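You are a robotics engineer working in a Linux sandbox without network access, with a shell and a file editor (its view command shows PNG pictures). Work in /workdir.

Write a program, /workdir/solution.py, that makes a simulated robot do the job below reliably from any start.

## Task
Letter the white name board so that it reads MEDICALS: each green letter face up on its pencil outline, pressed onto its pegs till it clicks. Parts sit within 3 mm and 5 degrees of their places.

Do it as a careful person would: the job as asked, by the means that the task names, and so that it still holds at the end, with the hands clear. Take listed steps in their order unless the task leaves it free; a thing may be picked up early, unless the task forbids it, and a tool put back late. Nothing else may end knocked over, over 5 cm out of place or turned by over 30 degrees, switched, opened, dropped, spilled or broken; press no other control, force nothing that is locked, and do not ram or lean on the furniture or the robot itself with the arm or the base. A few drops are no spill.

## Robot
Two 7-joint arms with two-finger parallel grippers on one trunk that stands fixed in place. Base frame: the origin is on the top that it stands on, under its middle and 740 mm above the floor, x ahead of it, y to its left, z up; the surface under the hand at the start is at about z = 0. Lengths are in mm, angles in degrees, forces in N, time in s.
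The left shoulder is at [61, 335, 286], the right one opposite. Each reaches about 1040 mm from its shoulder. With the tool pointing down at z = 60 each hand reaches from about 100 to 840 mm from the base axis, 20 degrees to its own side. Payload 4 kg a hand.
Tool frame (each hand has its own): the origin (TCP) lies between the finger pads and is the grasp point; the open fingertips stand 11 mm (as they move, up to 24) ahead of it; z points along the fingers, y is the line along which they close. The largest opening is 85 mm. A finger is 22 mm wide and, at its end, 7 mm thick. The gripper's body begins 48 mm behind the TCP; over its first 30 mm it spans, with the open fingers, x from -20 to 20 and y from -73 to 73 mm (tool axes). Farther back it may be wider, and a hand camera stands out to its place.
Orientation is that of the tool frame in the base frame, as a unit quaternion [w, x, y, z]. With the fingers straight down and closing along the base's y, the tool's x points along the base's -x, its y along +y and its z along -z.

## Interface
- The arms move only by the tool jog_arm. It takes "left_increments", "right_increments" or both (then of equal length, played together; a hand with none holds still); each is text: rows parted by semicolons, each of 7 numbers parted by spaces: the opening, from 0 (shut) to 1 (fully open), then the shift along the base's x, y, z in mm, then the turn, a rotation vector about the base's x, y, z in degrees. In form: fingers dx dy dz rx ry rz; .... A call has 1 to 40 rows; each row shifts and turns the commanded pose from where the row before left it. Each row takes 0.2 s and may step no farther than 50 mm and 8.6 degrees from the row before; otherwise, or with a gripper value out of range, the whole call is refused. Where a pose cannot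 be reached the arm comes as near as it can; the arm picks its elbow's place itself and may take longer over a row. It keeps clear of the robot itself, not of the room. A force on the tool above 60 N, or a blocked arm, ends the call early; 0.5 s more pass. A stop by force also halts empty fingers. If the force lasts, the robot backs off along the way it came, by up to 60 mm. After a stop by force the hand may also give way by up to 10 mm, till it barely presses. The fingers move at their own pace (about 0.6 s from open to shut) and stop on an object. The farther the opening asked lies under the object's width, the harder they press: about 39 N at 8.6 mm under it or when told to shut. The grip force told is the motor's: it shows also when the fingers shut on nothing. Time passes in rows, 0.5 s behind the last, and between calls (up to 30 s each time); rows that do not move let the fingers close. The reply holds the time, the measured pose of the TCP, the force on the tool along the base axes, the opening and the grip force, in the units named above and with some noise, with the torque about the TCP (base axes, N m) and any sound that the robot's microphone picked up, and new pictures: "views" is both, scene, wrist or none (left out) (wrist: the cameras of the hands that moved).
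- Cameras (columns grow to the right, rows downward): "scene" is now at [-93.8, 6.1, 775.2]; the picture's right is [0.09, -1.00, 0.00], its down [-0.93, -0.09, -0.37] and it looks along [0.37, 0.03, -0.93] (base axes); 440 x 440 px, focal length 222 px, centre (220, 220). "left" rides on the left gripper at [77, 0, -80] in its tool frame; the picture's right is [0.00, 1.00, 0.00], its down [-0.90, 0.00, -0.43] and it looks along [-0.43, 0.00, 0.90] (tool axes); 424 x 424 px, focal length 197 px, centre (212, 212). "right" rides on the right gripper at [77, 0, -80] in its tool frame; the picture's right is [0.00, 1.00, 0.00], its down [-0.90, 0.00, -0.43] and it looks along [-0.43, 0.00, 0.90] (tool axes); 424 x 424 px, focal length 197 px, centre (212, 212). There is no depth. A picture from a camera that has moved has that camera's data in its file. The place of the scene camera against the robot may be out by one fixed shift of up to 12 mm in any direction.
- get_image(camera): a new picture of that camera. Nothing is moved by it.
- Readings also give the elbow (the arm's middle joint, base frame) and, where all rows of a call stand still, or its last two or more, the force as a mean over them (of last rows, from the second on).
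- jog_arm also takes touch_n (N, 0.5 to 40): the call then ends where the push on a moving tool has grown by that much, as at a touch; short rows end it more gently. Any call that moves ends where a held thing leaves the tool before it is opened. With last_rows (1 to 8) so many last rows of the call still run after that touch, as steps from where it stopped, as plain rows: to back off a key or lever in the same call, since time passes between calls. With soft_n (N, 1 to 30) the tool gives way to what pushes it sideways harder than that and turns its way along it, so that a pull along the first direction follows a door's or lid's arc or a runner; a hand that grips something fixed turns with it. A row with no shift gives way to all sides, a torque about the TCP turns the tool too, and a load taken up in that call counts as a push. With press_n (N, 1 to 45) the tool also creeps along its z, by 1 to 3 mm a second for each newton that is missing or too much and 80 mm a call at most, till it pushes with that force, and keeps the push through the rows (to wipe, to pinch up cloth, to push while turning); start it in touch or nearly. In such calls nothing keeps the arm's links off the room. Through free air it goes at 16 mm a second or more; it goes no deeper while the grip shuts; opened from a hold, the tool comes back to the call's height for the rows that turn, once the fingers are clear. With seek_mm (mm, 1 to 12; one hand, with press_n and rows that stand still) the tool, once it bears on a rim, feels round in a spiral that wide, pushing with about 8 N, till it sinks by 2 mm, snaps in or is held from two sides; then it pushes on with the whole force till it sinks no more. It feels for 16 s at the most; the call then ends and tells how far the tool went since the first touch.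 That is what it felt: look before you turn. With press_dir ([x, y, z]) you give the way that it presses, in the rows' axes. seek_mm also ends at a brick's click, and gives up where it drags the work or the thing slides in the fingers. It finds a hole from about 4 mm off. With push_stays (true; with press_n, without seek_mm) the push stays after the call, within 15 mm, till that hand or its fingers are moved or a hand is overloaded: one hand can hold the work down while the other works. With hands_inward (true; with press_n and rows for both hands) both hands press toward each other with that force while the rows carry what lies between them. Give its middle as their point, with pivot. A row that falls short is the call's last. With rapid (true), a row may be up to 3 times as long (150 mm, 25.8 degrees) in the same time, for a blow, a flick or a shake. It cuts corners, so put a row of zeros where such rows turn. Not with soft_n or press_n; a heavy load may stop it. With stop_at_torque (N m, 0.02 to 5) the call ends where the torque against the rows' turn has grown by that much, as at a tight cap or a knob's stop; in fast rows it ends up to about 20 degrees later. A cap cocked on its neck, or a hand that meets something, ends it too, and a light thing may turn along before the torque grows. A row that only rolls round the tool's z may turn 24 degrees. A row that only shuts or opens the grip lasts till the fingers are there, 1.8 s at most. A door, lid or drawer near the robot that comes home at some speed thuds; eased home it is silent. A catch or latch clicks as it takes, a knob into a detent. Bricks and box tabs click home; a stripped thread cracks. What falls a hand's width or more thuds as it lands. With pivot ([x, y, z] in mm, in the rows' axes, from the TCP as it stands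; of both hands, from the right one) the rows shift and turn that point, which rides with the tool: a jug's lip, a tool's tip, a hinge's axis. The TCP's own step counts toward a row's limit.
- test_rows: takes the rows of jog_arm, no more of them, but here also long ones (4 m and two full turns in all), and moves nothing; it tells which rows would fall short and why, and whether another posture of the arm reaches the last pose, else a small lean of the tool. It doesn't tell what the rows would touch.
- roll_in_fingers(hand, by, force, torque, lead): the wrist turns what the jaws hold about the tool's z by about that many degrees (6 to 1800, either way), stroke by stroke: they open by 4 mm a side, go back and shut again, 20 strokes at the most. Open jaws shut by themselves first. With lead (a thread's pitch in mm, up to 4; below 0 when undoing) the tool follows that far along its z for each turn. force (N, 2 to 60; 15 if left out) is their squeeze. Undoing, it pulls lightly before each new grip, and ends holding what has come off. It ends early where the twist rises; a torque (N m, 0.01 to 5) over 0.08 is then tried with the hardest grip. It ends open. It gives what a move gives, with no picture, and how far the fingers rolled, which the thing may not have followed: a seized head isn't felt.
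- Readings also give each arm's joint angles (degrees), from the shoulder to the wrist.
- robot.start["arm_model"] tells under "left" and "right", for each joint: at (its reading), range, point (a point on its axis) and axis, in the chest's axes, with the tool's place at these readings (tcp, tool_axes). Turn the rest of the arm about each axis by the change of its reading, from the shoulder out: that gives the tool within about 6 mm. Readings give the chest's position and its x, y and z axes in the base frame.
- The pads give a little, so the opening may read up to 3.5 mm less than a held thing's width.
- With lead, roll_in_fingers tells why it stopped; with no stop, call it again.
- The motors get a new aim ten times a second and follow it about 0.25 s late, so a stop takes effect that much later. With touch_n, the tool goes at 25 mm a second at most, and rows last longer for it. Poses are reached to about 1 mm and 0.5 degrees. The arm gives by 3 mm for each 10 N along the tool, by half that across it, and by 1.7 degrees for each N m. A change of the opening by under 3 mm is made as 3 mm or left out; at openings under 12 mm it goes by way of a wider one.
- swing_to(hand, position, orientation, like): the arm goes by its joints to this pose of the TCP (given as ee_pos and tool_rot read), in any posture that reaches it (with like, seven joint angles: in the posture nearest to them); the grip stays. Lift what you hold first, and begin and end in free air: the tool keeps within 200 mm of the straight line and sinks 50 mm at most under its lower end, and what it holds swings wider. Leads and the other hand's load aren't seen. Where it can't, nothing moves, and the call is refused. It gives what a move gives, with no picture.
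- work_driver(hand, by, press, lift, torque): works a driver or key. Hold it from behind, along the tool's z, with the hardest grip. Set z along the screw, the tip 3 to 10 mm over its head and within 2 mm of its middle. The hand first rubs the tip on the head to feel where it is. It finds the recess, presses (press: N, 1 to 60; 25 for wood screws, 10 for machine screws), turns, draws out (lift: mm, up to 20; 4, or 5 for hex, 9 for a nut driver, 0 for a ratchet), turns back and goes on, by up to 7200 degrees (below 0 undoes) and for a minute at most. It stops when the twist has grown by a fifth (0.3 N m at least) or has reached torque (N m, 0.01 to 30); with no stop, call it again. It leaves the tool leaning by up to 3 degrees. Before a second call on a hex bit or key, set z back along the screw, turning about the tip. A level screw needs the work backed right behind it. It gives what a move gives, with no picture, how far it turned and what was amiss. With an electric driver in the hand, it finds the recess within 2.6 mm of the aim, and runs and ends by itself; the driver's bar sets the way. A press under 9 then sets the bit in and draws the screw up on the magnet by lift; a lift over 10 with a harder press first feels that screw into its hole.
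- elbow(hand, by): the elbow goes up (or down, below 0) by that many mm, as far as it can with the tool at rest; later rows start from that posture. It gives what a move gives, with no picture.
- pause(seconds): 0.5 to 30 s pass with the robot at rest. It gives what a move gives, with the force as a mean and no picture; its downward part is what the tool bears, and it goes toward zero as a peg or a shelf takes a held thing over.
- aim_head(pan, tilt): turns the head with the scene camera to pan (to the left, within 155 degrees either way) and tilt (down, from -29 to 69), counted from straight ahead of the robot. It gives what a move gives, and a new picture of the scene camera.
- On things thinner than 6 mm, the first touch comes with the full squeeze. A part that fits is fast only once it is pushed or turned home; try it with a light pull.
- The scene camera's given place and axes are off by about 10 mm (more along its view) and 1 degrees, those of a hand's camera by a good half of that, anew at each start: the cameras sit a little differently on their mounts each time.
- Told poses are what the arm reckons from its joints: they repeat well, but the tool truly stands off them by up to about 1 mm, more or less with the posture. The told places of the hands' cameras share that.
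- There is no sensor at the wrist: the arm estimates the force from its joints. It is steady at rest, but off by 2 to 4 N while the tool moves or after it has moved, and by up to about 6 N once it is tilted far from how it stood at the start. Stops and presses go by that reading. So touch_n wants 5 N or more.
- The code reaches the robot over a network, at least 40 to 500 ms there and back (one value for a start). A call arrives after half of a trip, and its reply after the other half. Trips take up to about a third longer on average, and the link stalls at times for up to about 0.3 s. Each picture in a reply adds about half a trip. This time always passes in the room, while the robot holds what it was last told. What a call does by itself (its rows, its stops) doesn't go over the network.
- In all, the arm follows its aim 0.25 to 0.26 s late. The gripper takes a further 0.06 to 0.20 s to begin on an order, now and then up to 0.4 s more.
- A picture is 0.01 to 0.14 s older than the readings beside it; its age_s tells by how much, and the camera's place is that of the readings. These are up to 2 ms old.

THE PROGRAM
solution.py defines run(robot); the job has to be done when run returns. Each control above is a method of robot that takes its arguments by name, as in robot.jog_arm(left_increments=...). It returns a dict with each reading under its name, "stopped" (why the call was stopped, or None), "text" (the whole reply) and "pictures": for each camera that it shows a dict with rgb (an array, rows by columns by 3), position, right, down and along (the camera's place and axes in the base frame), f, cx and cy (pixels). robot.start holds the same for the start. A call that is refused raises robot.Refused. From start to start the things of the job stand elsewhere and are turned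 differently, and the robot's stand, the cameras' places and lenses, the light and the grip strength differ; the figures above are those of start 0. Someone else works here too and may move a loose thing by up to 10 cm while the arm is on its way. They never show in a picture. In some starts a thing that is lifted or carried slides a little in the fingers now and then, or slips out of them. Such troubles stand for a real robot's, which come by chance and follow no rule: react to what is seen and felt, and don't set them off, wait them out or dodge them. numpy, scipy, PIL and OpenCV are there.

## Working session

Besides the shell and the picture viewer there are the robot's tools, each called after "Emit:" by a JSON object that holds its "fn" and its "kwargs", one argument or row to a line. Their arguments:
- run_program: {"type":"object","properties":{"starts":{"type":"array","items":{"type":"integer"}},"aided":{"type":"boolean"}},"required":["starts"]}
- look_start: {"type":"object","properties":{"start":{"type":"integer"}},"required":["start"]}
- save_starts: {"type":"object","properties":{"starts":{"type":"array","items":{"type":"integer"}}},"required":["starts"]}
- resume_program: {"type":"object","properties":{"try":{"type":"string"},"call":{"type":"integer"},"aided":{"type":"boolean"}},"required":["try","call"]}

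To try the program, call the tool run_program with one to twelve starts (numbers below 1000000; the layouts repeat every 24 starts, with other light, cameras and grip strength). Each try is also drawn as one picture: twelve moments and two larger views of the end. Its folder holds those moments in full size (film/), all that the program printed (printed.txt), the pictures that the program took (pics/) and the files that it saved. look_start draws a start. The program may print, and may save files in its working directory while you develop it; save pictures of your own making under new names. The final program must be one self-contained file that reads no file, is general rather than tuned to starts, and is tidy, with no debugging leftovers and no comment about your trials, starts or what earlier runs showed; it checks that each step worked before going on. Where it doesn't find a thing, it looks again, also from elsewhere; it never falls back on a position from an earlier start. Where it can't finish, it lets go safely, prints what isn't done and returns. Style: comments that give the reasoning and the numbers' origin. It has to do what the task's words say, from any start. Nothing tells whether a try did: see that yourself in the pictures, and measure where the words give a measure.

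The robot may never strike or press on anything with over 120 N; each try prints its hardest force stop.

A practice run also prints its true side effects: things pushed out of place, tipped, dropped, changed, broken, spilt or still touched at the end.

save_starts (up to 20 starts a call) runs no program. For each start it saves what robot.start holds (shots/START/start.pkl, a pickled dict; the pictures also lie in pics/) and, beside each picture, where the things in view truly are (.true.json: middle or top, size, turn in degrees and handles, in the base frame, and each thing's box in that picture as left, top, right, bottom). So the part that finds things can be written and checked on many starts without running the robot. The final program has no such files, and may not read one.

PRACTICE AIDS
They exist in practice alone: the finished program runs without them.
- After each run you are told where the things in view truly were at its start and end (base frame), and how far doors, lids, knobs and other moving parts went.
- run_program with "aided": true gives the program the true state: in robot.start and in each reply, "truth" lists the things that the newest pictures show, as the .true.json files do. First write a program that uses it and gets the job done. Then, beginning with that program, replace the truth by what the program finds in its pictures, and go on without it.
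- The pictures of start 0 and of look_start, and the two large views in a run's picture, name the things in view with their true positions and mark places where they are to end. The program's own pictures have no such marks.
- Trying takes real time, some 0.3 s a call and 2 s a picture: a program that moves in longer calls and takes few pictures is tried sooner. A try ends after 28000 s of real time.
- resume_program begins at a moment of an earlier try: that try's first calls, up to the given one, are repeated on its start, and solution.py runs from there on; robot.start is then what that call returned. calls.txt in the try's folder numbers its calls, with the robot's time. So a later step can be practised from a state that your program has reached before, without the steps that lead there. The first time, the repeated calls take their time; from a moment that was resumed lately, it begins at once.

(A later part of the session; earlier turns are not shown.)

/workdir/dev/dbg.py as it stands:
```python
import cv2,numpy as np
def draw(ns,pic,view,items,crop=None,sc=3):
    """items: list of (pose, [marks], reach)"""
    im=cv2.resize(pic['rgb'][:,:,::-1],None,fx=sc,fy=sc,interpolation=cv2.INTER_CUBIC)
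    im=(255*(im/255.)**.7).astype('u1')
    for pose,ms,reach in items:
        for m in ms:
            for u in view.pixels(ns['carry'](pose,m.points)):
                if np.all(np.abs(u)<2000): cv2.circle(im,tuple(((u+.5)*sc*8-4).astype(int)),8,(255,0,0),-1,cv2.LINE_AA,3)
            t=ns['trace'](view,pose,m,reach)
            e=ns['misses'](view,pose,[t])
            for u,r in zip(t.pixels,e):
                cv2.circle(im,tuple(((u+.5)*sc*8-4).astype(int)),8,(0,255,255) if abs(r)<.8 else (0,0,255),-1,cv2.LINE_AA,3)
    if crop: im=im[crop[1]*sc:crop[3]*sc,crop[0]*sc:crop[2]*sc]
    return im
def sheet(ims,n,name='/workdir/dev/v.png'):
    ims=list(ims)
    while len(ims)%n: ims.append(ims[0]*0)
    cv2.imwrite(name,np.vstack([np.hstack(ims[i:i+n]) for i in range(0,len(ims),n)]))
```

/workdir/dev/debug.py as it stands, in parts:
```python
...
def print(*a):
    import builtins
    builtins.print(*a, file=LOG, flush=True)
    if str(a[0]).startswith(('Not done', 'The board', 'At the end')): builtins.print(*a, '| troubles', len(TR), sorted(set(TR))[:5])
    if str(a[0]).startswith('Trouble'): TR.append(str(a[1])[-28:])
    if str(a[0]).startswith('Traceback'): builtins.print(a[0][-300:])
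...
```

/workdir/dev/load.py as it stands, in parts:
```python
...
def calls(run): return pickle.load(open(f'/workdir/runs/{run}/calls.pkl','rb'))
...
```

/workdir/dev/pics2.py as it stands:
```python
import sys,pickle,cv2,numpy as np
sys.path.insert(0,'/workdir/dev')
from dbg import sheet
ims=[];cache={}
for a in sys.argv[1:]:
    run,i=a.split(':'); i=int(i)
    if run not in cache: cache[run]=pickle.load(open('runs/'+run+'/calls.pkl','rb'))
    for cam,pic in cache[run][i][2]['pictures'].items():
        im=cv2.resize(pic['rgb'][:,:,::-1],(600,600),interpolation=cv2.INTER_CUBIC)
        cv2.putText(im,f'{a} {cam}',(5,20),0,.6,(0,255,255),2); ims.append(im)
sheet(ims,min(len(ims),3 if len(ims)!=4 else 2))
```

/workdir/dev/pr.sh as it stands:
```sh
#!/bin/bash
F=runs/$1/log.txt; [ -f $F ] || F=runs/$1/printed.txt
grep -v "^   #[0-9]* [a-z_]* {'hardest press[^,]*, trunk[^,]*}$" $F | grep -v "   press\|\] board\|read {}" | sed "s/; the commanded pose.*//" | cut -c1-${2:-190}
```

Emit:
{"fn": "run_program", "kwargs": {
  "starts": [240,241,242,243,244,245,246,247,248,249,250,251]
}}

```text
start 240: the program ran to its end; ended at 1073 s after 427 calls; force stops 0; side effects: none; picture: runs/033_start240/film.png
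truly, at the start (base frame, mm): name board middle [206.0, -38.0, 13.0], turned -83.0 degrees; letter m middle [402.0, -133.0, 8.0], turned 145.0 degrees; letter e middle [546.0, -142.0, 8.0], turned -65.0 degrees; letter d middle [331.0, 397.0, 8.0], turned 163.0 degrees; letter i middle [349.0, -5.0, 7.0], turned 163.0 degrees; letter c middle [357.0, -275.0, 8.0], turned 60.0 degrees; letter a middle [453.0, -248.0, 8.0], turned -30.0 degrees; letter l middle [424.0, 125.0, 8.0], turned 94.0 degrees; letter s middle [509.0, 89.0, 8.0], turned -1.0 degrees; cross screwdriver middle [348.0, -405.0, 15.0], turned -180.0 degrees; spring clamp middle [670.0, 181.0, 12.0], turned -110.0 degrees; steel parts dish middle [640.0, -20.0, 21.0], turned 90.0 degrees; insulating tape middle [660.0, -190.0, 10.0], turned 90.0 degrees; name slat middle [468.0, -540.0, 6.0], turned -90.0 degrees; duct tape middle [640.0, 380.0, 24.0], turned 90.0 degrees; hours slat middle [406.0, -550.0, 6.0], turned -90.0 degrees
truly, at the end (base frame, mm): name board middle [207.0, -38.0, 13.0], turned -83.0 degrees; letter m middle [167.0, 128.0, 26.0], turned -83.0 degrees; letter e middle [174.0, 70.0, 26.0], turned -83.0 degrees; letter d middle [350.0, 392.0, 22.0], turned -103.0 degrees; letter i middle [185.0, -24.0, 26.0], turned -83.0 degrees; letter c middle [189.0, -64.0, 26.0], turned -83.0 degrees; letter a middle [196.0, -117.0, 26.0], turned -84.0 degrees; letter l middle [201.0, -168.0, 26.0], turned -83.0 degrees; letter s middle [207.0, -214.0, 26.0], turned -83.0 degrees
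Not done: D | troubles 1 ['D slipped out of the fingers']

start 241: the program ran to its end; ended at 471 s after 223 calls; force stops 0; side effects: none; picture: runs/033_start241/film.png
truly, at the start (base frame, mm): name board middle [269.0, 60.0, 13.0], turned 83.0 degrees; letter m middle [503.0, 211.0, 8.0], turned 151.0 degrees; letter e middle [421.0, 13.0, 8.0], turned -88.0 degrees; letter d middle [552.0, 322.0, 8.0], turned -45.0 degrees; letter i middle [449.0, -178.0, 7.0], turned -23.0 degrees; letter c middle [519.0, -190.0, 8.0], turned 9.0 degrees; letter a middle [499.0, 104.0, 8.0], turned 130.0 degrees; letter l middle [335.0, 377.0, 8.0], turned 116.0 degrees; letter s middle [442.0, 385.0, 8.0], turned -108.0 degrees; spring clamp middle [670.0, 281.0, 12.0], turned -110.0 degrees; duct tape middle [640.0, 480.0, 24.0], turned 90.0 degrees; steel parts dish middle [640.0, 80.0, 21.0], turned 90.0 degrees; cross screwdriver middle [348.0, -305.0, 15.0], turned -180.0 degrees; insulating tape middle [660.0, -90.0, 10.0], turned 90.0 degrees
truly, at the end (base frame, mm): name board middle [270.0, 60.0, 13.0], turned 83.0 degrees; letter m middle [268.0, -110.0, 26.0], turned 83.0 degrees; letter e middle [275.0, -53.0, 26.0], turned 83.0 degrees; letter d middle [282.0, 0.0, 26.0], turned 83.0 degrees; letter i middle [287.0, 41.0, 26.0], turned -97.0 degrees; letter c middle [292.0, 81.0, 26.0], turned 83.0 degrees; letter a middle [299.0, 134.0, 26.0], turned 82.0 degrees; letter l middle [306.0, 185.0, 26.0], turned 83.0 degrees; letter s middle [312.0, 231.0, 26.0], turned 83.0 degrees
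The board reads MEDICALS. | troubles 0 []

start 242: the program ran to its end; ended at 471 s after 224 calls; force stops 0; side effects: none; picture: runs/033_start242/film.png
truly, at the start (base frame, mm): name board middle [251.0, -33.0, 13.0], turned 85.0 degrees; letter m middle [531.0, -101.0, 8.0], turned -169.0 degrees; letter e middle [400.0, -118.0, 8.0], turned -93.0 degrees; letter d middle [412.0, 359.0, 8.0], turned -6.0 degrees; letter i middle [454.0, -238.0, 7.0], turned 131.0 degrees; letter c middle [442.0, -23.0, 8.0], turned -54.0 degrees; letter a middle [412.0, 77.0, 8.0], turned -148.0 degrees; letter l middle [280.0, 282.0, 8.0], turned -149.0 degrees; letter s middle [487.0, 269.0, 8.0], turned -137.0 degrees; cross screwdriver middle [348.0, -305.0, 15.0], turned -180.0 degrees; steel parts dish middle [640.0, 80.0, 21.0], turned 90.0 degrees; name slat middle [468.0, -440.0, 6.0], turned -90.0 degrees; insulating tape middle [660.0, -90.0, 10.0], turned 90.0 degrees; hours slat middle [406.0, -450.0, 6.0], turned -90.0 degrees; spring clamp middle [670.0, 281.0, 12.0], turned -110.0 degrees; leaflet middle [632.0, -530.0, 133.0], turned -90.0 degrees
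truly, at the end (base frame, mm): name board middle [250.0, -33.0, 13.0], turned 85.0 degrees; letter m middle [257.0, -203.0, 26.0], turned 85.0 degrees; letter e middle [261.0, -145.0, 26.0], turned 85.0 degrees; letter d middle [266.0, -93.0, 26.0], turned 85.0 degrees; letter i middle [269.0, -51.0, 26.0], turned 85.0 degrees; letter c middle [272.0, -11.0, 26.0], turned 85.0 degrees; letter a middle [276.0, 42.0, 26.0], turned 85.0 degrees; letter l middle [281.0, 94.0, 26.0], turned 86.0 degrees; letter s middle [284.0, 140.0, 26.0], turned 85.0 degrees
The board reads MEDICALS. | troubles 0 []

start 243: the program ran to its end; ended at 562 s after 274 calls; force stops 0; side effects: none; picture: runs/033_start243/film.png
truly, at the start (base frame, mm): name board middle [274.0, -16.0, 13.0], turned -84.0 degrees; letter m middle [415.0, 202.0, 8.0], turned -174.0 degrees; letter e middle [465.0, -207.0, 8.0], turned -166.0 degrees; letter d middle [509.0, -101.0, 8.0], turned 77.0 degrees; letter i middle [574.0, -185.0, 7.0], turned 26.0 degrees; letter c middle [435.0, -327.0, 8.0], turned 115.0 degrees; letter a middle [462.0, 25.0, 8.0], turned -127.0 degrees; letter l middle [261.0, 310.0, 8.0], turned -6.0 degrees; letter s middle [439.0, 281.0, 8.0], turned 22.0 degrees; spring clamp middle [670.0, 181.0, 12.0], turned -110.0 degrees; steel parts dish middle [640.0, -20.0, 21.0], turned 90.0 degrees; duct tape middle [640.0, 380.0, 24.0], turned 90.0 degrees; cross screwdriver middle [348.0, -405.0, 15.0], turned -180.0 degrees; insulating tape middle [660.0, -190.0, 10.0], turned 90.0 degrees; name slat middle [468.0, -540.0, 6.0], turned -90.0 degrees; hours slat middle [406.0, -550.0, 6.0], turned -90.0 degrees
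truly, at the end (base frame, mm): name board middle [275.0, -15.0, 13.0], turned -84.0 degrees; letter m middle [238.0, 151.0, 26.0], turned -84.0 degrees; letter e middle [244.0, 94.0, 26.0], turned -84.0 degrees; letter d middle [249.0, 41.0, 26.0], turned -85.0 degrees; letter i middle [253.0, 0.0, 26.0], turned -85.0 degrees; letter c middle [258.0, -40.0, 26.0], turned -84.0 degrees; letter a middle [263.0, -93.0, 26.0], turned -84.0 degrees; letter l middle [268.0, -145.0, 26.0], turned -85.0 degrees; letter s middle [273.0, -191.0, 26.0], turned -84.0 degrees
The board reads MEDICALS. | troubles 3 ['D slipped out of the fingers', 'L slipped out of the fingers', 'he left hand lost its letter']

start 244: the program ran to its end; ended at 556 s after 273 calls; force stops 0; side effects: none; picture: runs/033_start244/film.png
truly, at the start (base frame, mm): name board middle [223.0, 19.0, 13.0], turned -93.0 degrees; letter m middle [497.0, -152.0, 8.0], turned 3.0 degrees; letter e middle [363.0, -183.0, 8.0], turned 113.0 degrees; letter d middle [429.0, 217.0, 8.0], turned 1.0 degrees; letter i middle [464.0, -245.0, 7.0], turned -103.0 degrees; letter c middle [387.0, -297.0, 8.0], turned 98.0 degrees; letter a middle [400.0, 45.0, 8.0], turned -29.0 degrees; letter l middle [161.0, 347.0, 8.0], turned 12.0 degrees; letter s middle [405.0, 315.0, 8.0], turned -95.0 degrees; insulating tape middle [610.0, -140.0, 10.0], turned 90.0 degrees; steel parts dish middle [590.0, 30.0, 21.0], turned 90.0 degrees; spring clamp middle [620.0, 231.0, 12.0], turned -110.0 degrees; cross screwdriver middle [298.0, -355.0, 15.0], turned -180.0 degrees; name slat middle [418.0, -490.0, 6.0], turned -90.0 degrees; hours slat middle [356.0, -500.0, 6.0], turned -90.0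 degrees; leaflet middle [582.0, -580.0, 133.0], turned -90.0 degrees
truly, at the end (base frame, mm): name board middle [223.0, 19.0, 13.0], turned -93.0 degrees; letter m middle [212.0, 189.0, 26.0], turned -92.0 degrees; letter e middle [209.0, 131.0, 26.0], turned -93.0 degrees; letter d middle [206.0, 78.0, 26.0], turned -93.0 degrees; letter i middle [204.0, 37.0, 26.0], turned -93.0 degrees; letter c middle [202.0, -3.0, 26.0], turned -93.0 degrees; letter a middle [200.0, -57.0, 26.0], turned -93.0 degrees; letter l middle [197.0, -109.0, 26.0], turned -93.0 degrees; letter s middle [195.0, -154.0, 26.0], turned 87.0 degrees
The board reads MEDICALS. | troubles 3 ["didn't get where it was sent", 'he left hand lost its letter', "ingers didn't close on the C"]

start 245: the program ran to its end; ended at 446 s after 216 calls; force stops 0; side effects: none; picture: runs/033_start245/film.png
truly, at the start (base frame, mm): name board middle [213.0, 52.0, 13.0], turned -93.0 degrees; letter m middle [348.0, -143.0, 8.0], turned -176.0 degrees; letter e middle [553.0, -84.0, 8.0], turned 20.0 degrees; letter d middle [354.0, 378.0, 8.0], turned 0.0 degrees; letter i middle [409.0, 11.0, 7.0], turned -9.0 degrees; letter c middle [485.0, -231.0, 8.0], turned -5.0 degrees; letter a middle [370.0, 111.0, 8.0], turned -154.0 degrees; letter l middle [511.0, 272.0, 8.0], turned 82.0 degrees; letter s middle [372.0, 509.0, 8.0], turned -179.0 degrees; duct tape middle [640.0, 480.0, 24.0], turned 90.0 degrees; spring clamp middle [670.0, 281.0, 12.0], turned -110.0 degrees; cross screwdriver middle [348.0, -305.0, 15.0], turned -180.0 degrees; steel parts dish middle [640.0, 80.0, 21.0], turned 90.0 degrees; insulating tape middle [660.0, -90.0, 10.0], turned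 90.0 degrees
truly, at the end (base frame, mm): name board middle [213.0, 52.0, 13.0], turned -93.0 degrees; letter m middle [201.0, 222.0, 26.0], turned -93.0 degrees; letter e middle [198.0, 164.0, 26.0], turned -92.0 degrees; letter d middle [196.0, 111.0, 26.0], turned -93.0 degrees; letter i middle [194.0, 70.0, 26.0], turned -93.0 degrees; letter c middle [192.0, 30.0, 26.0], turned -93.0 degrees; letter a middle [189.0, -24.0, 26.0], turned -93.0 degrees; letter l middle [187.0, -76.0, 26.0], turned -94.0 degrees; letter s middle [185.0, -121.0, 26.0], turned 87.0 degrees
The board reads MEDICALS. | troubles 0 []

start 246: the program ran to its end; ended at 528 s after 246 calls; force stops 0; side effects: none; picture: runs/033_start246/film.png
truly, at the start (base frame, mm): name board middle [280.0, 78.0, 13.0], turned -85.0 degrees; letter m middle [429.0, 55.0, 8.0], turned -121.0 degrees; letter e middle [520.0, 47.0, 8.0], turned -171.0 degrees; letter d middle [521.0, 202.0, 8.0], turned 108.0 degrees; letter i middle [563.0, -245.0, 7.0], turned -168.0 degrees; letter c middle [549.0, -81.0, 8.0], turned 118.0 degrees; letter a middle [418.0, -171.0, 8.0], turned -16.0 degrees; letter l middle [479.0, 387.0, 8.0], turned -157.0 degrees; letter s middle [447.0, 156.0, 8.0], turned -180.0 degrees; cross screwdriver middle [348.0, -305.0, 15.0], turned -180.0 degrees; name slat middle [468.0, -440.0, 6.0], turned -90.0 degrees; hours slat middle [406.0, -450.0, 6.0], turned -90.0 degrees; steel parts dish middle [640.0, 80.0, 21.0], turned 90.0 degrees; spring clamp middle [670.0, 281.0, 12.0], turned -110.0 degrees; leaflet middle [632.0, -530.0, 133.0], turned -90.0 degrees; insulating tape middle [660.0, -90.0, 10.0], turned 90.0 degrees
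truly, at the end (base frame, mm): name board middle [280.0, 79.0, 13.0], turned -85.0 degrees; letter m middle [247.0, 246.0, 26.0], turned -85.0 degrees; letter e middle [252.0, 188.0, 26.0], turned -85.0 degrees; letter d middle [256.0, 135.0, 26.0], turned -85.0 degrees; letter i middle [259.0, 94.0, 26.0], turned -85.0 degrees; letter c middle [262.0, 54.0, 26.0], turned -85.0 degrees; letter a middle [267.0, 1.0, 26.0], turned -85.0 degrees; letter l middle [271.0, -51.0, 26.0], turned -85.0 degrees; letter s middle [275.0, -97.0, 26.0], turned -86.0 degrees
The board reads MEDICALS. | troubles 0 []

start 247: the program ran to its end; ended at 579 s after 288 calls; force stops 0; side effects: none; picture: runs/033_start247/film.png
truly, at the start (base frame, mm): name board middle [216.0, -39.0, 13.0], turned -91.0 degrees; letter m middle [403.0, 122.0, 8.0], turned 8.0 degrees; letter e middle [377.0, -175.0, 8.0], turned -155.0 degrees; letter d middle [463.0, -71.0, 8.0], turned -27.0 degrees; letter i middle [322.0, -334.0, 7.0], turned -74.0 degrees; letter c middle [439.0, -257.0, 8.0], turned 172.0 degrees; letter a middle [378.0, -85.0, 8.0], turned -118.0 degrees; letter l middle [346.0, 270.0, 8.0], turned 46.0 degrees; letter s middle [352.0, 3.0, 8.0], turned -26.0 degrees; leaflet middle [582.0, -680.0, 133.0], turned -90.0 degrees; name slat middle [418.0, -590.0, 6.0], turned -90.0 degrees; hours slat middle [356.0, -600.0, 6.0], turned -90.0 degrees; cross screwdriver middle [298.0, -455.0, 15.0], turned -180.0 degrees; end bar middle [418.0, -775.0, 8.0], turned 0.0 degrees; steel parts dish middle [590.0, -70.0, 21.0], turned 90.0 degrees; shutter middle [356.0, -770.0, 11.0], turned -90.0 degrees
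truly, at the end (base frame, mm): name board middle [216.0, -39.0, 13.0], turned -91.0 degrees; letter m middle [200.0, 130.0, 26.0], turned -91.0 degrees; letter e middle [198.0, 72.0, 26.0], turned -92.0 degrees; letter d middle [197.0, 19.0, 26.0], turned -91.0 degrees; letter i middle [196.0, -22.0, 26.0], turned -91.0 degrees; letter c middle [196.0, -62.0, 26.0], turned -91.0 degrees; letter a middle [195.0, -116.0, 26.0], turned -92.0 degrees; letter l middle [193.0, -168.0, 26.0], turned -91.0 degrees; letter s middle [193.0, -214.0, 26.0], turned -91.0 degrees
The board reads MEDICALS. | troubles 1 ["ingers didn't close on the I"]

start 248: the program ran to its end; ended at 554 s after 283 calls; force stops 0; side effects: none; picture: runs/033_start248/film.png
truly, at the start (base frame, mm): name board middle [536.0, 535.0, 13.0], turned -150.0 degrees; letter m middle [930.0, 702.0, 8.0], turned -177.0 degrees; letter e middle [707.0, 165.0, 8.0], turned -64.0 degrees; letter d middle [735.0, 286.0, 8.0], turned -180.0 degrees; letter i middle [597.0, 234.0, 7.0], turned 59.0 degrees; letter c middle [589.0, 126.0, 8.0], turned 57.0 degrees; letter a middle [680.0, 379.0, 8.0], turned -108.0 degrees; letter l middle [808.0, 570.0, 8.0], turned 127.0 degrees; letter s middle [770.0, 443.0, 8.0], turned -171.0 degrees; name slat middle [373.0, -6.0, 6.0], turned -135.0 degrees; hours slat middle [322.0, 31.0, 6.0], turned -135.0 degrees; leaflet middle [425.0, -185.0, 133.0], turned -135.0 degrees; cross screwdriver middle [384.0, 175.0, 15.0], turned 135.0 degrees; door sign board middle [214.0, 83.0, 12.0], turned -135.0 degrees; end bar middle [243.0, -137.0, 8.0], turned -45.0 degrees; shutter middle [202.0, -89.0, 11.0], turned -135.0 degrees
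truly, at the end (base frame, mm): name board middle [536.0, 537.0, 13.0], turned -150.0 degrees; letter m middle [672.0, 639.0, 26.0], turned -150.0 degrees; letter e middle [622.0, 610.0, 26.0], turned -150.0 degrees; letter d middle [576.0, 584.0, 26.0], turned -150.0 degrees; letter i middle [540.0, 563.0, 26.0], turned -150.0 degrees; letter c middle [506.0, 542.0, 26.0], turned -150.0 degrees; letter a middle [460.0, 516.0, 26.0], turned -150.0 degrees; letter l middle [415.0, 489.0, 26.0], turned -150.0 degrees; letter s middle [375.0, 466.0, 26.0], turned -150.0 degrees; leaflet middle [425.0, -185.0, 133.0], turned -135.0 degrees
The board reads MEDICALS. | troubles 2 ['he left hand lost its letter', "ingers didn't close on the I"]

start 249: the program ran to its end; ended at 572 s after 252 calls; force stops 0; side effects: none; picture: runs/033_start249/film.png
truly, at the start (base frame, mm): name board middle [201.0, 4.0, 13.0], turned -77.0 degrees; letter m middle [453.0, 391.0, 8.0], turned 153.0 degrees; letter e middle [500.0, 42.0, 8.0], turned 2.0 degrees; letter d middle [372.0, 66.0, 8.0], turned -144.0 degrees; letter i middle [527.0, 141.0, 7.0], turned -27.0 degrees; letter c middle [418.0, -238.0, 8.0], turned 173.0 degrees; letter a middle [444.0, -77.0, 8.0], turned -104.0 degrees; letter l middle [383.0, 285.0, 8.0], turned 59.0 degrees; letter s middle [400.0, 178.0, 8.0], turned 19.0 degrees; insulating tape middle [660.0, -190.0, 10.0], turned 90.0 degrees; steel parts dish middle [640.0, -20.0, 21.0], turned 90.0 degrees; cross screwdriver middle [348.0, -405.0, 15.0], turned -180.0 degrees; duct tape middle [640.0, 380.0, 24.0], turned 90.0 degrees
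truly, at the end (base frame, mm): name board middle [201.0, 4.0, 13.0], turned -77.0 degrees; letter m middle [144.0, 164.0, 26.0], turned -77.0 degrees; letter e middle [157.0, 107.0, 26.0], turned -77.0 degrees; letter d middle [169.0, 56.0, 26.0], turned -77.0 degrees; letter i middle [178.0, 15.0, 26.0], turned 103.0 degrees; letter c middle [187.0, -24.0, 26.0], turned -77.0 degrees; letter a middle [199.0, -76.0, 26.0], turned -78.0 degrees; letter l middle [211.0, -126.0, 26.0], turned -77.0 degrees; letter s middle [221.0, -171.0, 26.0], turned -77.0 degrees
The board reads MEDICALS. | troubles 1 ['he left hand lost its letter']

start 250: the program ran to its end; ended at 814 s after 355 calls; force stops 0; side effects: none; picture: runs/033_start250/film.png
truly, at the start (base frame, mm): name board middle [555.0, 581.0, 13.0], turned -153.0 degrees; letter m middle [597.0, 265.0, 8.0], turned -66.0 degrees; letter e middle [521.0, 184.0, 8.0], turned -127.0 degrees; letter d middle [977.0, 608.0, 8.0], turned 52.0 degrees; letter i middle [722.0, 159.0, 7.0], turned 126.0 degrees; letter c middle [689.0, 415.0, 8.0], turned -145.0 degrees; letter a middle [758.0, 469.0, 8.0], turned 8.0 degrees; letter l middle [874.0, 559.0, 8.0], turned 111.0 degrees; letter s middle [781.0, 328.0, 8.0], turned -52.0 degrees; hours slat middle [322.0, 31.0, 6.0], turned -135.0 degrees; cross screwdriver middle [384.0, 175.0, 15.0], turned 135.0 degrees; name slat middle [373.0, -6.0, 6.0], turned -135.0 degrees; door sign board middle [214.0, 83.0, 12.0], turned -135.0 degrees; leaflet middle [425.0, -185.0, 133.0], turned -135.0 degrees; shutter middle [202.0, -89.0, 11.0], turned -135.0 degrees; end bar middle [243.0, -137.0, 8.0], turned -45.0 degrees
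truly, at the end (base frame, mm): name board middle [553.0, 578.0, 13.0], turned -153.0 degrees; letter m middle [695.0, 673.0, 26.0], turned -153.0 degrees; letter e middle [643.0, 646.0, 26.0], turned -153.0 degrees; letter d middle [596.0, 622.0, 26.0], turned -153.0 degrees; letter i middle [559.0, 604.0, 26.0], turned -153.0 degrees; letter c middle [523.0, 586.0, 26.0], turned -153.0 degrees; letter a middle [475.0, 562.0, 26.0], turned -154.0 degrees; letter l middle [429.0, 538.0, 26.0], turned -154.0 degrees; letter s middle [388.0, 517.0, 26.0], turned 27.0 degrees; leaflet middle [425.0, -185.0, 133.0], turned -135.0 degrees
The board reads MEDICALS. | troubles 3 ['he left hand lost its letter', "ingers didn't close on the C"]

start 251: the program ran to its end; ended at 477 s after 236 calls; force stops 0; side effects: none; picture: runs/033_start251/film.png
truly, at the start (base frame, mm): name board middle [263.0, 112.0, 13.0], turned -91.0 degrees; letter m middle [409.0, 177.0, 8.0], turned -25.0 degrees; letter e middle [348.0, -172.0, 8.0], turned 116.0 degrees; letter d middle [495.0, 338.0, 8.0], turned -90.0 degrees; letter i middle [494.0, -102.0, 7.0], turned 178.0 degrees; letter c middle [600.0, -151.0, 8.0], turned -109.0 degrees; letter a middle [427.0, 88.0, 8.0], turned -69.0 degrees; letter l middle [423.0, 392.0, 8.0], turned 88.0 degrees; letter s middle [427.0, -44.0, 8.0], turned -57.0 degrees; cross screwdriver middle [348.0, -255.0, 15.0], turned -180.0 degrees; name slat middle [468.0, -390.0, 6.0], turned -90.0 degrees; hours slat middle [406.0, -400.0, 6.0], turned -90.0 degrees; spring clamp middle [670.0, 331.0, 12.0], turned -110.0 degrees; leaflet middle [632.0, -480.0, 133.0], turned -90.0 degrees; steel parts dish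 middle [640.0, 130.0, 21.0], turned 90.0 degrees; insulating tape middle [660.0, -40.0, 10.0], turned 90.0 degrees
truly, at the end (base frame, mm): name board middle [254.0, 115.0, 13.0], turned -90.0 degrees; letter m middle [235.0, 284.0, 26.0], turned -90.0 degrees; letter e middle [235.0, 226.0, 26.0], turned -90.0 degrees; letter d middle [234.0, 173.0, 26.0], turned -91.0 degrees; letter i middle [234.0, 132.0, 26.0], turned -91.0 degrees; letter c middle [234.0, 92.0, 26.0], turned -90.0 degrees; letter a middle [233.0, 38.0, 26.0], turned -90.0 degrees; letter l middle [233.0, -14.0, 26.0], turned -91.0 degrees; letter s middle [233.0, -60.0, 26.0], turned -90.0 degrees
The board reads MEDICALS. | troubles 2 ['L slipped out of the fingers', "ingers didn't close on the A"]
```

```bash
cd /workdir; cat dev/pb.sh; dev/pb.sh 033_start240 200 | grep -v -E "press|miss|hand |touch|lies" | head -150
```

```text
#!/bin/bash
dev/pr.sh $1 ${2:-170} | grep -v "holes\|\] miss\|\] hand\|\] lies\|\] section\|\] touch\|\] hover\|\] grip\|POSTURE\|\] via\|DROPPED" | sed 's/np.float64//g; s/\(\.[0-9][0-9]\)[0-9]*/\1/g'
[5 t17] leads [[281.0, -625.0], [370.0, -281.0], [466.0, -255.0], [670.0, -190.0], [557.0, -143.0], [414.0, -137.0], [355.0, -7.0], [516.0, 86.0], [439.0, 117.0], [337.0, 390.0]]
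[7 t22] BOARD [-0.3  18.03 10.39 -0.24 -0.37  0.9 ]
[9 t28] BOARD [-7.78 -0.77 10.14  0.19 -0.33 -0.06]
[11 t36] BOARD [10.94 -5.43  9.32 -0.36 -0.1   0.02]
[11 t36] calibrated right [ 1.15  1.19 11.88  0.01 -0.28 -0.32] [206.54 -37.35  18.     0.     0.   -82.97] 0.27
[11 t36] read {'M': ([403.7, -131.1, 0.0], 0), 'I': ([356.8, -5.3, 6.2], 90)}
[13 t42] read {'C': ([358.0, -274.4, 0.0], 0), 'A': ([453.8, -247.2, 0.0], 0), 'M': ([402.7, -132.2, 0.0], 0)}
[16 t48] read {'M': ([403.1, -131.9, 0.0], 0)}
   #31 jog_arm {'heard': 'snap'}
[38 t100] read {'C': ([357.5, -275.0, 0.0], 0)}
   #51 jog_arm {'heard': 'snap'}
[58 t145] read {'A': ([453.4, -248.3, 0.0], 0)}
   #71 jog_arm {'heard': 'snap'}
[78 t184] read {'I': ([358.3, -6.7, 6.2], 90)}
[81 t192] spot [500.   0.   0.] 59.99
[87 t207] down [ 0.74 -0.04  0.    0.16 -0.38  0.1 ]
[93 t220] read {'I': ([498.6, -0.4, 0.0], 0), 'S': ([508.5, 90.6, 0.0], 0)}
   #105 jog_arm {'heard': 'snap'}
[112 t258] BOARD [ 5.38 -4.76  3.77 -0.62 -0.01 -0.08]
[114 t263] BOARD [ 0.05  6.31  5.41 -0.57 -0.31  0.  ]
[116 t271] BOARD [-4.28 -8.69  4.3  -0.16  0.44 -0.  ]
[116 t271] calibrated left [ 5.5  -0.8   5.31 -0.51 -0.49  0.16] [207.35 -38.39  18.     0.     0.   -83.39] 0.33
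[119 t279] read {'S': ([510.5, 88.4, 0.0], 0)}
   #134 jog_arm {'heard': 'snap'}
[141 t320] read {'D': ([332.8, 396.7, 0.0], 0)}
[144 t324] read {'D': ([333.1, 396.6, 0.0], 0)}
   #147 jog_arm {'stopped': 'stopped in row 6 (left hand): the held thing left the tool
Trouble: the D slipped out of the fingers
[159 t368] read {'L': ([425.6, 124.9, 0.0], 0)}
[162 t377] read {'L': ([425.7, 124.7, 0.0], 0)}
   #176 jog_arm {'heard': 'snap'}
[201 t486] read {'E': ([546.8, -141.3, 0.0], 0)}
[204 t494] read {'E': ([546.5, -141.1, 0.0], 0)}
   #218 jog_arm {'heard': 'snap'}
[237 t557] leads [[281.0, -626.0], [670.0, -191.0], [360.0, 396.0], [188.0, 113.0], [207.0, -36.0], [225.0, -185.0]]
[264 t624] leads [[281.0, -626.0], [670.0, -190.0], [360.0, 397.0], [187.0, 112.0], [206.0, -37.0], [224.0, -185.0]]
[292 t696] leads [[281.0, -624.0], [669.0, -190.0], [360.0, 397.0], [188.0, 111.0], [206.0, -38.0], [225.0, -187.0]]
[319 t790] leads [[280.0, -626.0], [670.0, -190.0], [361.0, 396.0], [188.0, 112.0], [206.0, -37.0], [224.0, -186.0]]
[346 t866] leads [[281.0, -625.0], [669.0, -190.0], [360.0, 397.0], [188.0, 111.0], [206.0, -37.0], [225.0, -186.0]]
[373 t933] leads [[280.0, -625.0], [670.0, -190.0], [361.0, 396.0], [188.0, 112.0], [206.0, -37.0], [225.0, -186.0]]
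[400 t1002] leads [[281.0, -625.0], [669.0, -190.0], [360.0, 397.0], [188.0, 112.0], [206.0, -37.0], [225.0, -186.0]]
[427 t1072] leads [[281.0, -625.0], [671.0, -191.0], [361.0, 396.0], [188.0, 111.0], [206.0, -37.0], [225.0, -186.0]]
Not done: D
```

View /workdir/runs/033_start240/film.png

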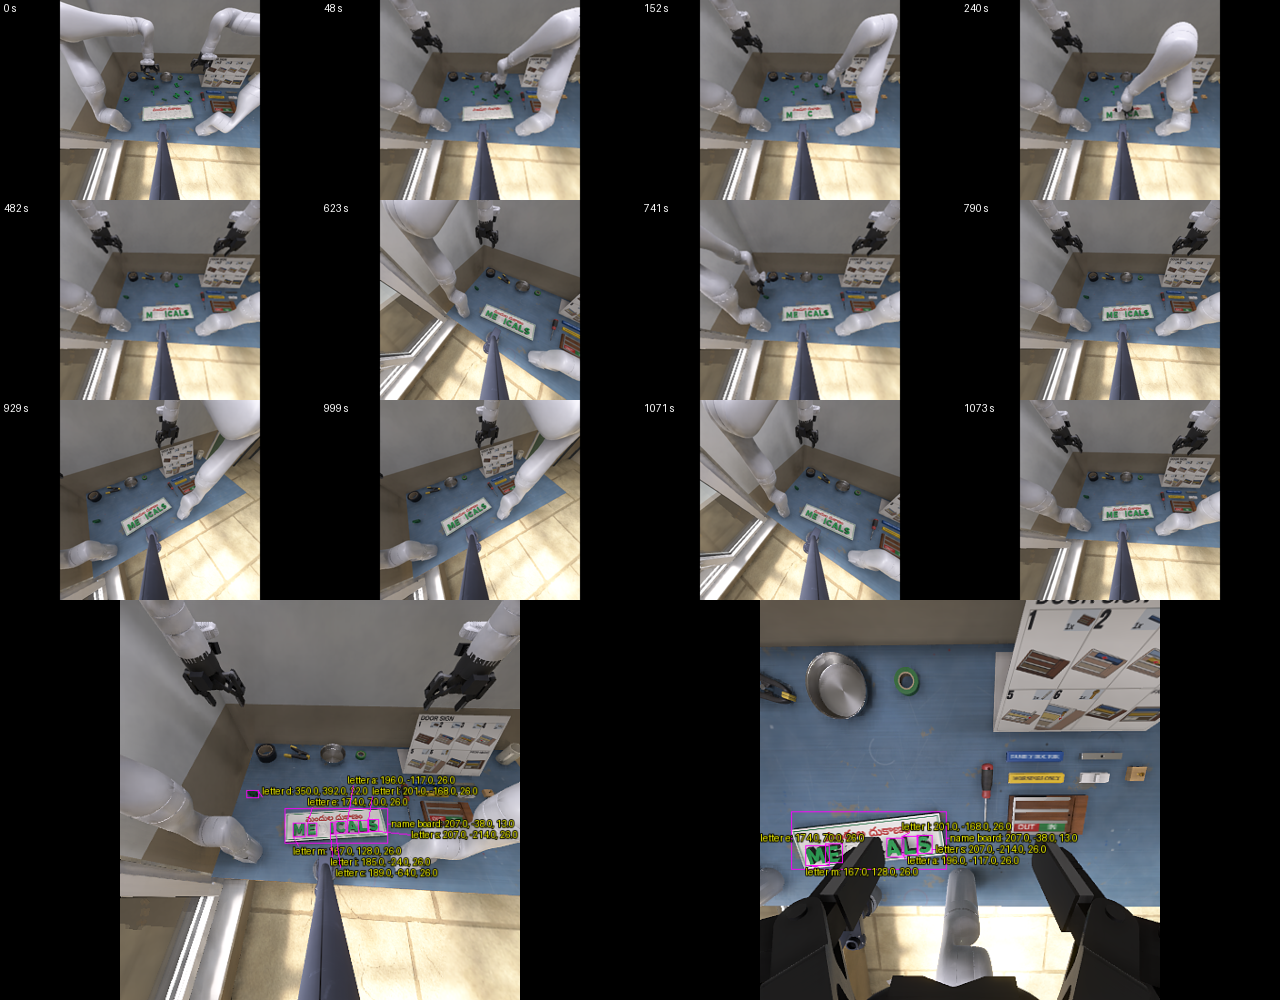

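```bash
cd /workdir; dev/pr.sh 033_start240 200 | awk '/#147/,/159 t/' | head -40; python3 - <<'E'
import pickle,numpy as np
C=pickle.load(open('runs/033_start240/calls.pkl','rb'))
for i,(n,kw,r) in enumerate(C):
    if 140<i<300 and n=='get_image':
        p=r['pictures'][kw['camera']]; e=np.array(p['position']); a=np.array(p['along']); print(i,kw['camera'],e.round(),(e-a*e[2]/a[2]).round())
E
```

```text
   #147 jog_arm {'stopped': 'stopped in row 6 (left hand): the held thing left the tool
Trouble: the D slipped out of the fingers
[153 t343] section -1.16
[153 t343] holes I -0.01
[157 t358] section -0.17
[157 t358] holes I 0.07
[159 t368] read {'L': ([425.6, 124.9, 0.0], 0)}
141 left [440. 358. 236.] [334. 392.   0.]
144 left [428. 369. 162.] [317. 402.   0.]
151 left [496. 347. 200.] [333. 397.  -0.]
153 left [361. 296. 242.] [333. 407.   0.]
155 left [490. 356. 207.] [321. 404.   0.]
157 left [406. 325. 243.] [330. 404.   0.]
159 left [534.  66. 236.] [435. 120.   0.]
162 left [421. 192. 175.] [427. 109.   0.]
167 left [ 211. -236.  175.] [ 201. -153.    0.]
169 left [ 210. -234.  132.] [ 203. -174.    0.]
180 left [ 209. -235.  175.] [ 200. -155.    0.]
183 left [496. 346. 200.] [333. 396.   0.]
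185 left [361. 295. 241.] [333. 407.   0.]
187 left [491. 355. 206.] [322. 403.   0.]
189 left [407. 326. 243.] [330. 404.   0.]
191 left [490. 351. 190.] [334. 395.   0.]
193 left [362. 296. 241.] [334. 406.  -0.]
195 left [491. 355. 207.] [323. 403.   0.]
197 left [408. 326. 243.] [331. 404.   0.]
201 right [ 657. -105.  236.] [ 552. -145.    0.]
204 right [513. -69. 176.] [ 549. -146.    0.]
209 right [165. 148. 176.] [175.  63.   0.]
211 right [164. 149. 132.] [171.  86.   0.]
222 right [164. 150. 176.] [174.  66.   0.]
228 right [ 484. -711.  270.] [ 273. -622.    0.]
231 right [ 686. -134.  254.] [ 668. -193.    0.]
236 left [479. 331. 564.] [346. 328.   0.]
237 right [ 478. -330.  566.] [ 345. -329.    0.]
239 right [114. 190. 245.] [195. 105.   0.]
241 right [147.  53. 244.] [212. -45.   0.]
243 right [204. -80. 245.] [ 227. -194.    0.]
246 left [463. 364. 236.] [357. 397.   0.]
248 left [366. 294. 242.] [340. 406.   0.]
250 left [496. 352. 206.] [328. 400.   0.]
252 left [413. 323. 243.] [336. 403.   0.]
255 right [ 499. -600.  269.] [ 272. -627.    0.]
258 right [ 687. -136.  254.] [ 669. -194.    0.]
263 left [479. 330. 564.] [343. 331.   0.]
264 right [ 479. -330.  565.] [ 343. -331.    0.]
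266 right [292. 138. 244.] [179. 110.   0.]
268 right [313. -30. 244.] [198. -38.   0.]
270 right [ 326. -220.  244.] [ 215. -183.    0.]
273 left [434. 318. 236.] [359. 399.   0.]
275 left [370. 295. 242.] [344. 406.   0.]
277 left [501. 353. 206.] [333. 403.  -0.]
279 left [417. 325. 243.] [340. 404.   0.]
283 right [ 307. -845.  269.] [ 279. -617.    0.]
286 right [ 638. -292.  236.] [ 671. -185.    0.]
291 left [480. 330. 564.] [345. 330.   0.]
292 right [ 479. -330.  565.] [ 343. -330.    0.]
294 right [ 84. 141. 244.] [196. 108.   0.]
296 right [118. -64. 209.] [ 235. -199.    0.]
298 right [ 99. -44. 244.] [216. -37.   0.]
```

```bash
cd /workdir; python3 dev/pics2.py 033_start240:151 033_start240:153 033_start240:155 033_start240:157 033_start240:246 033_start240:273
```

```text
(no output)
```

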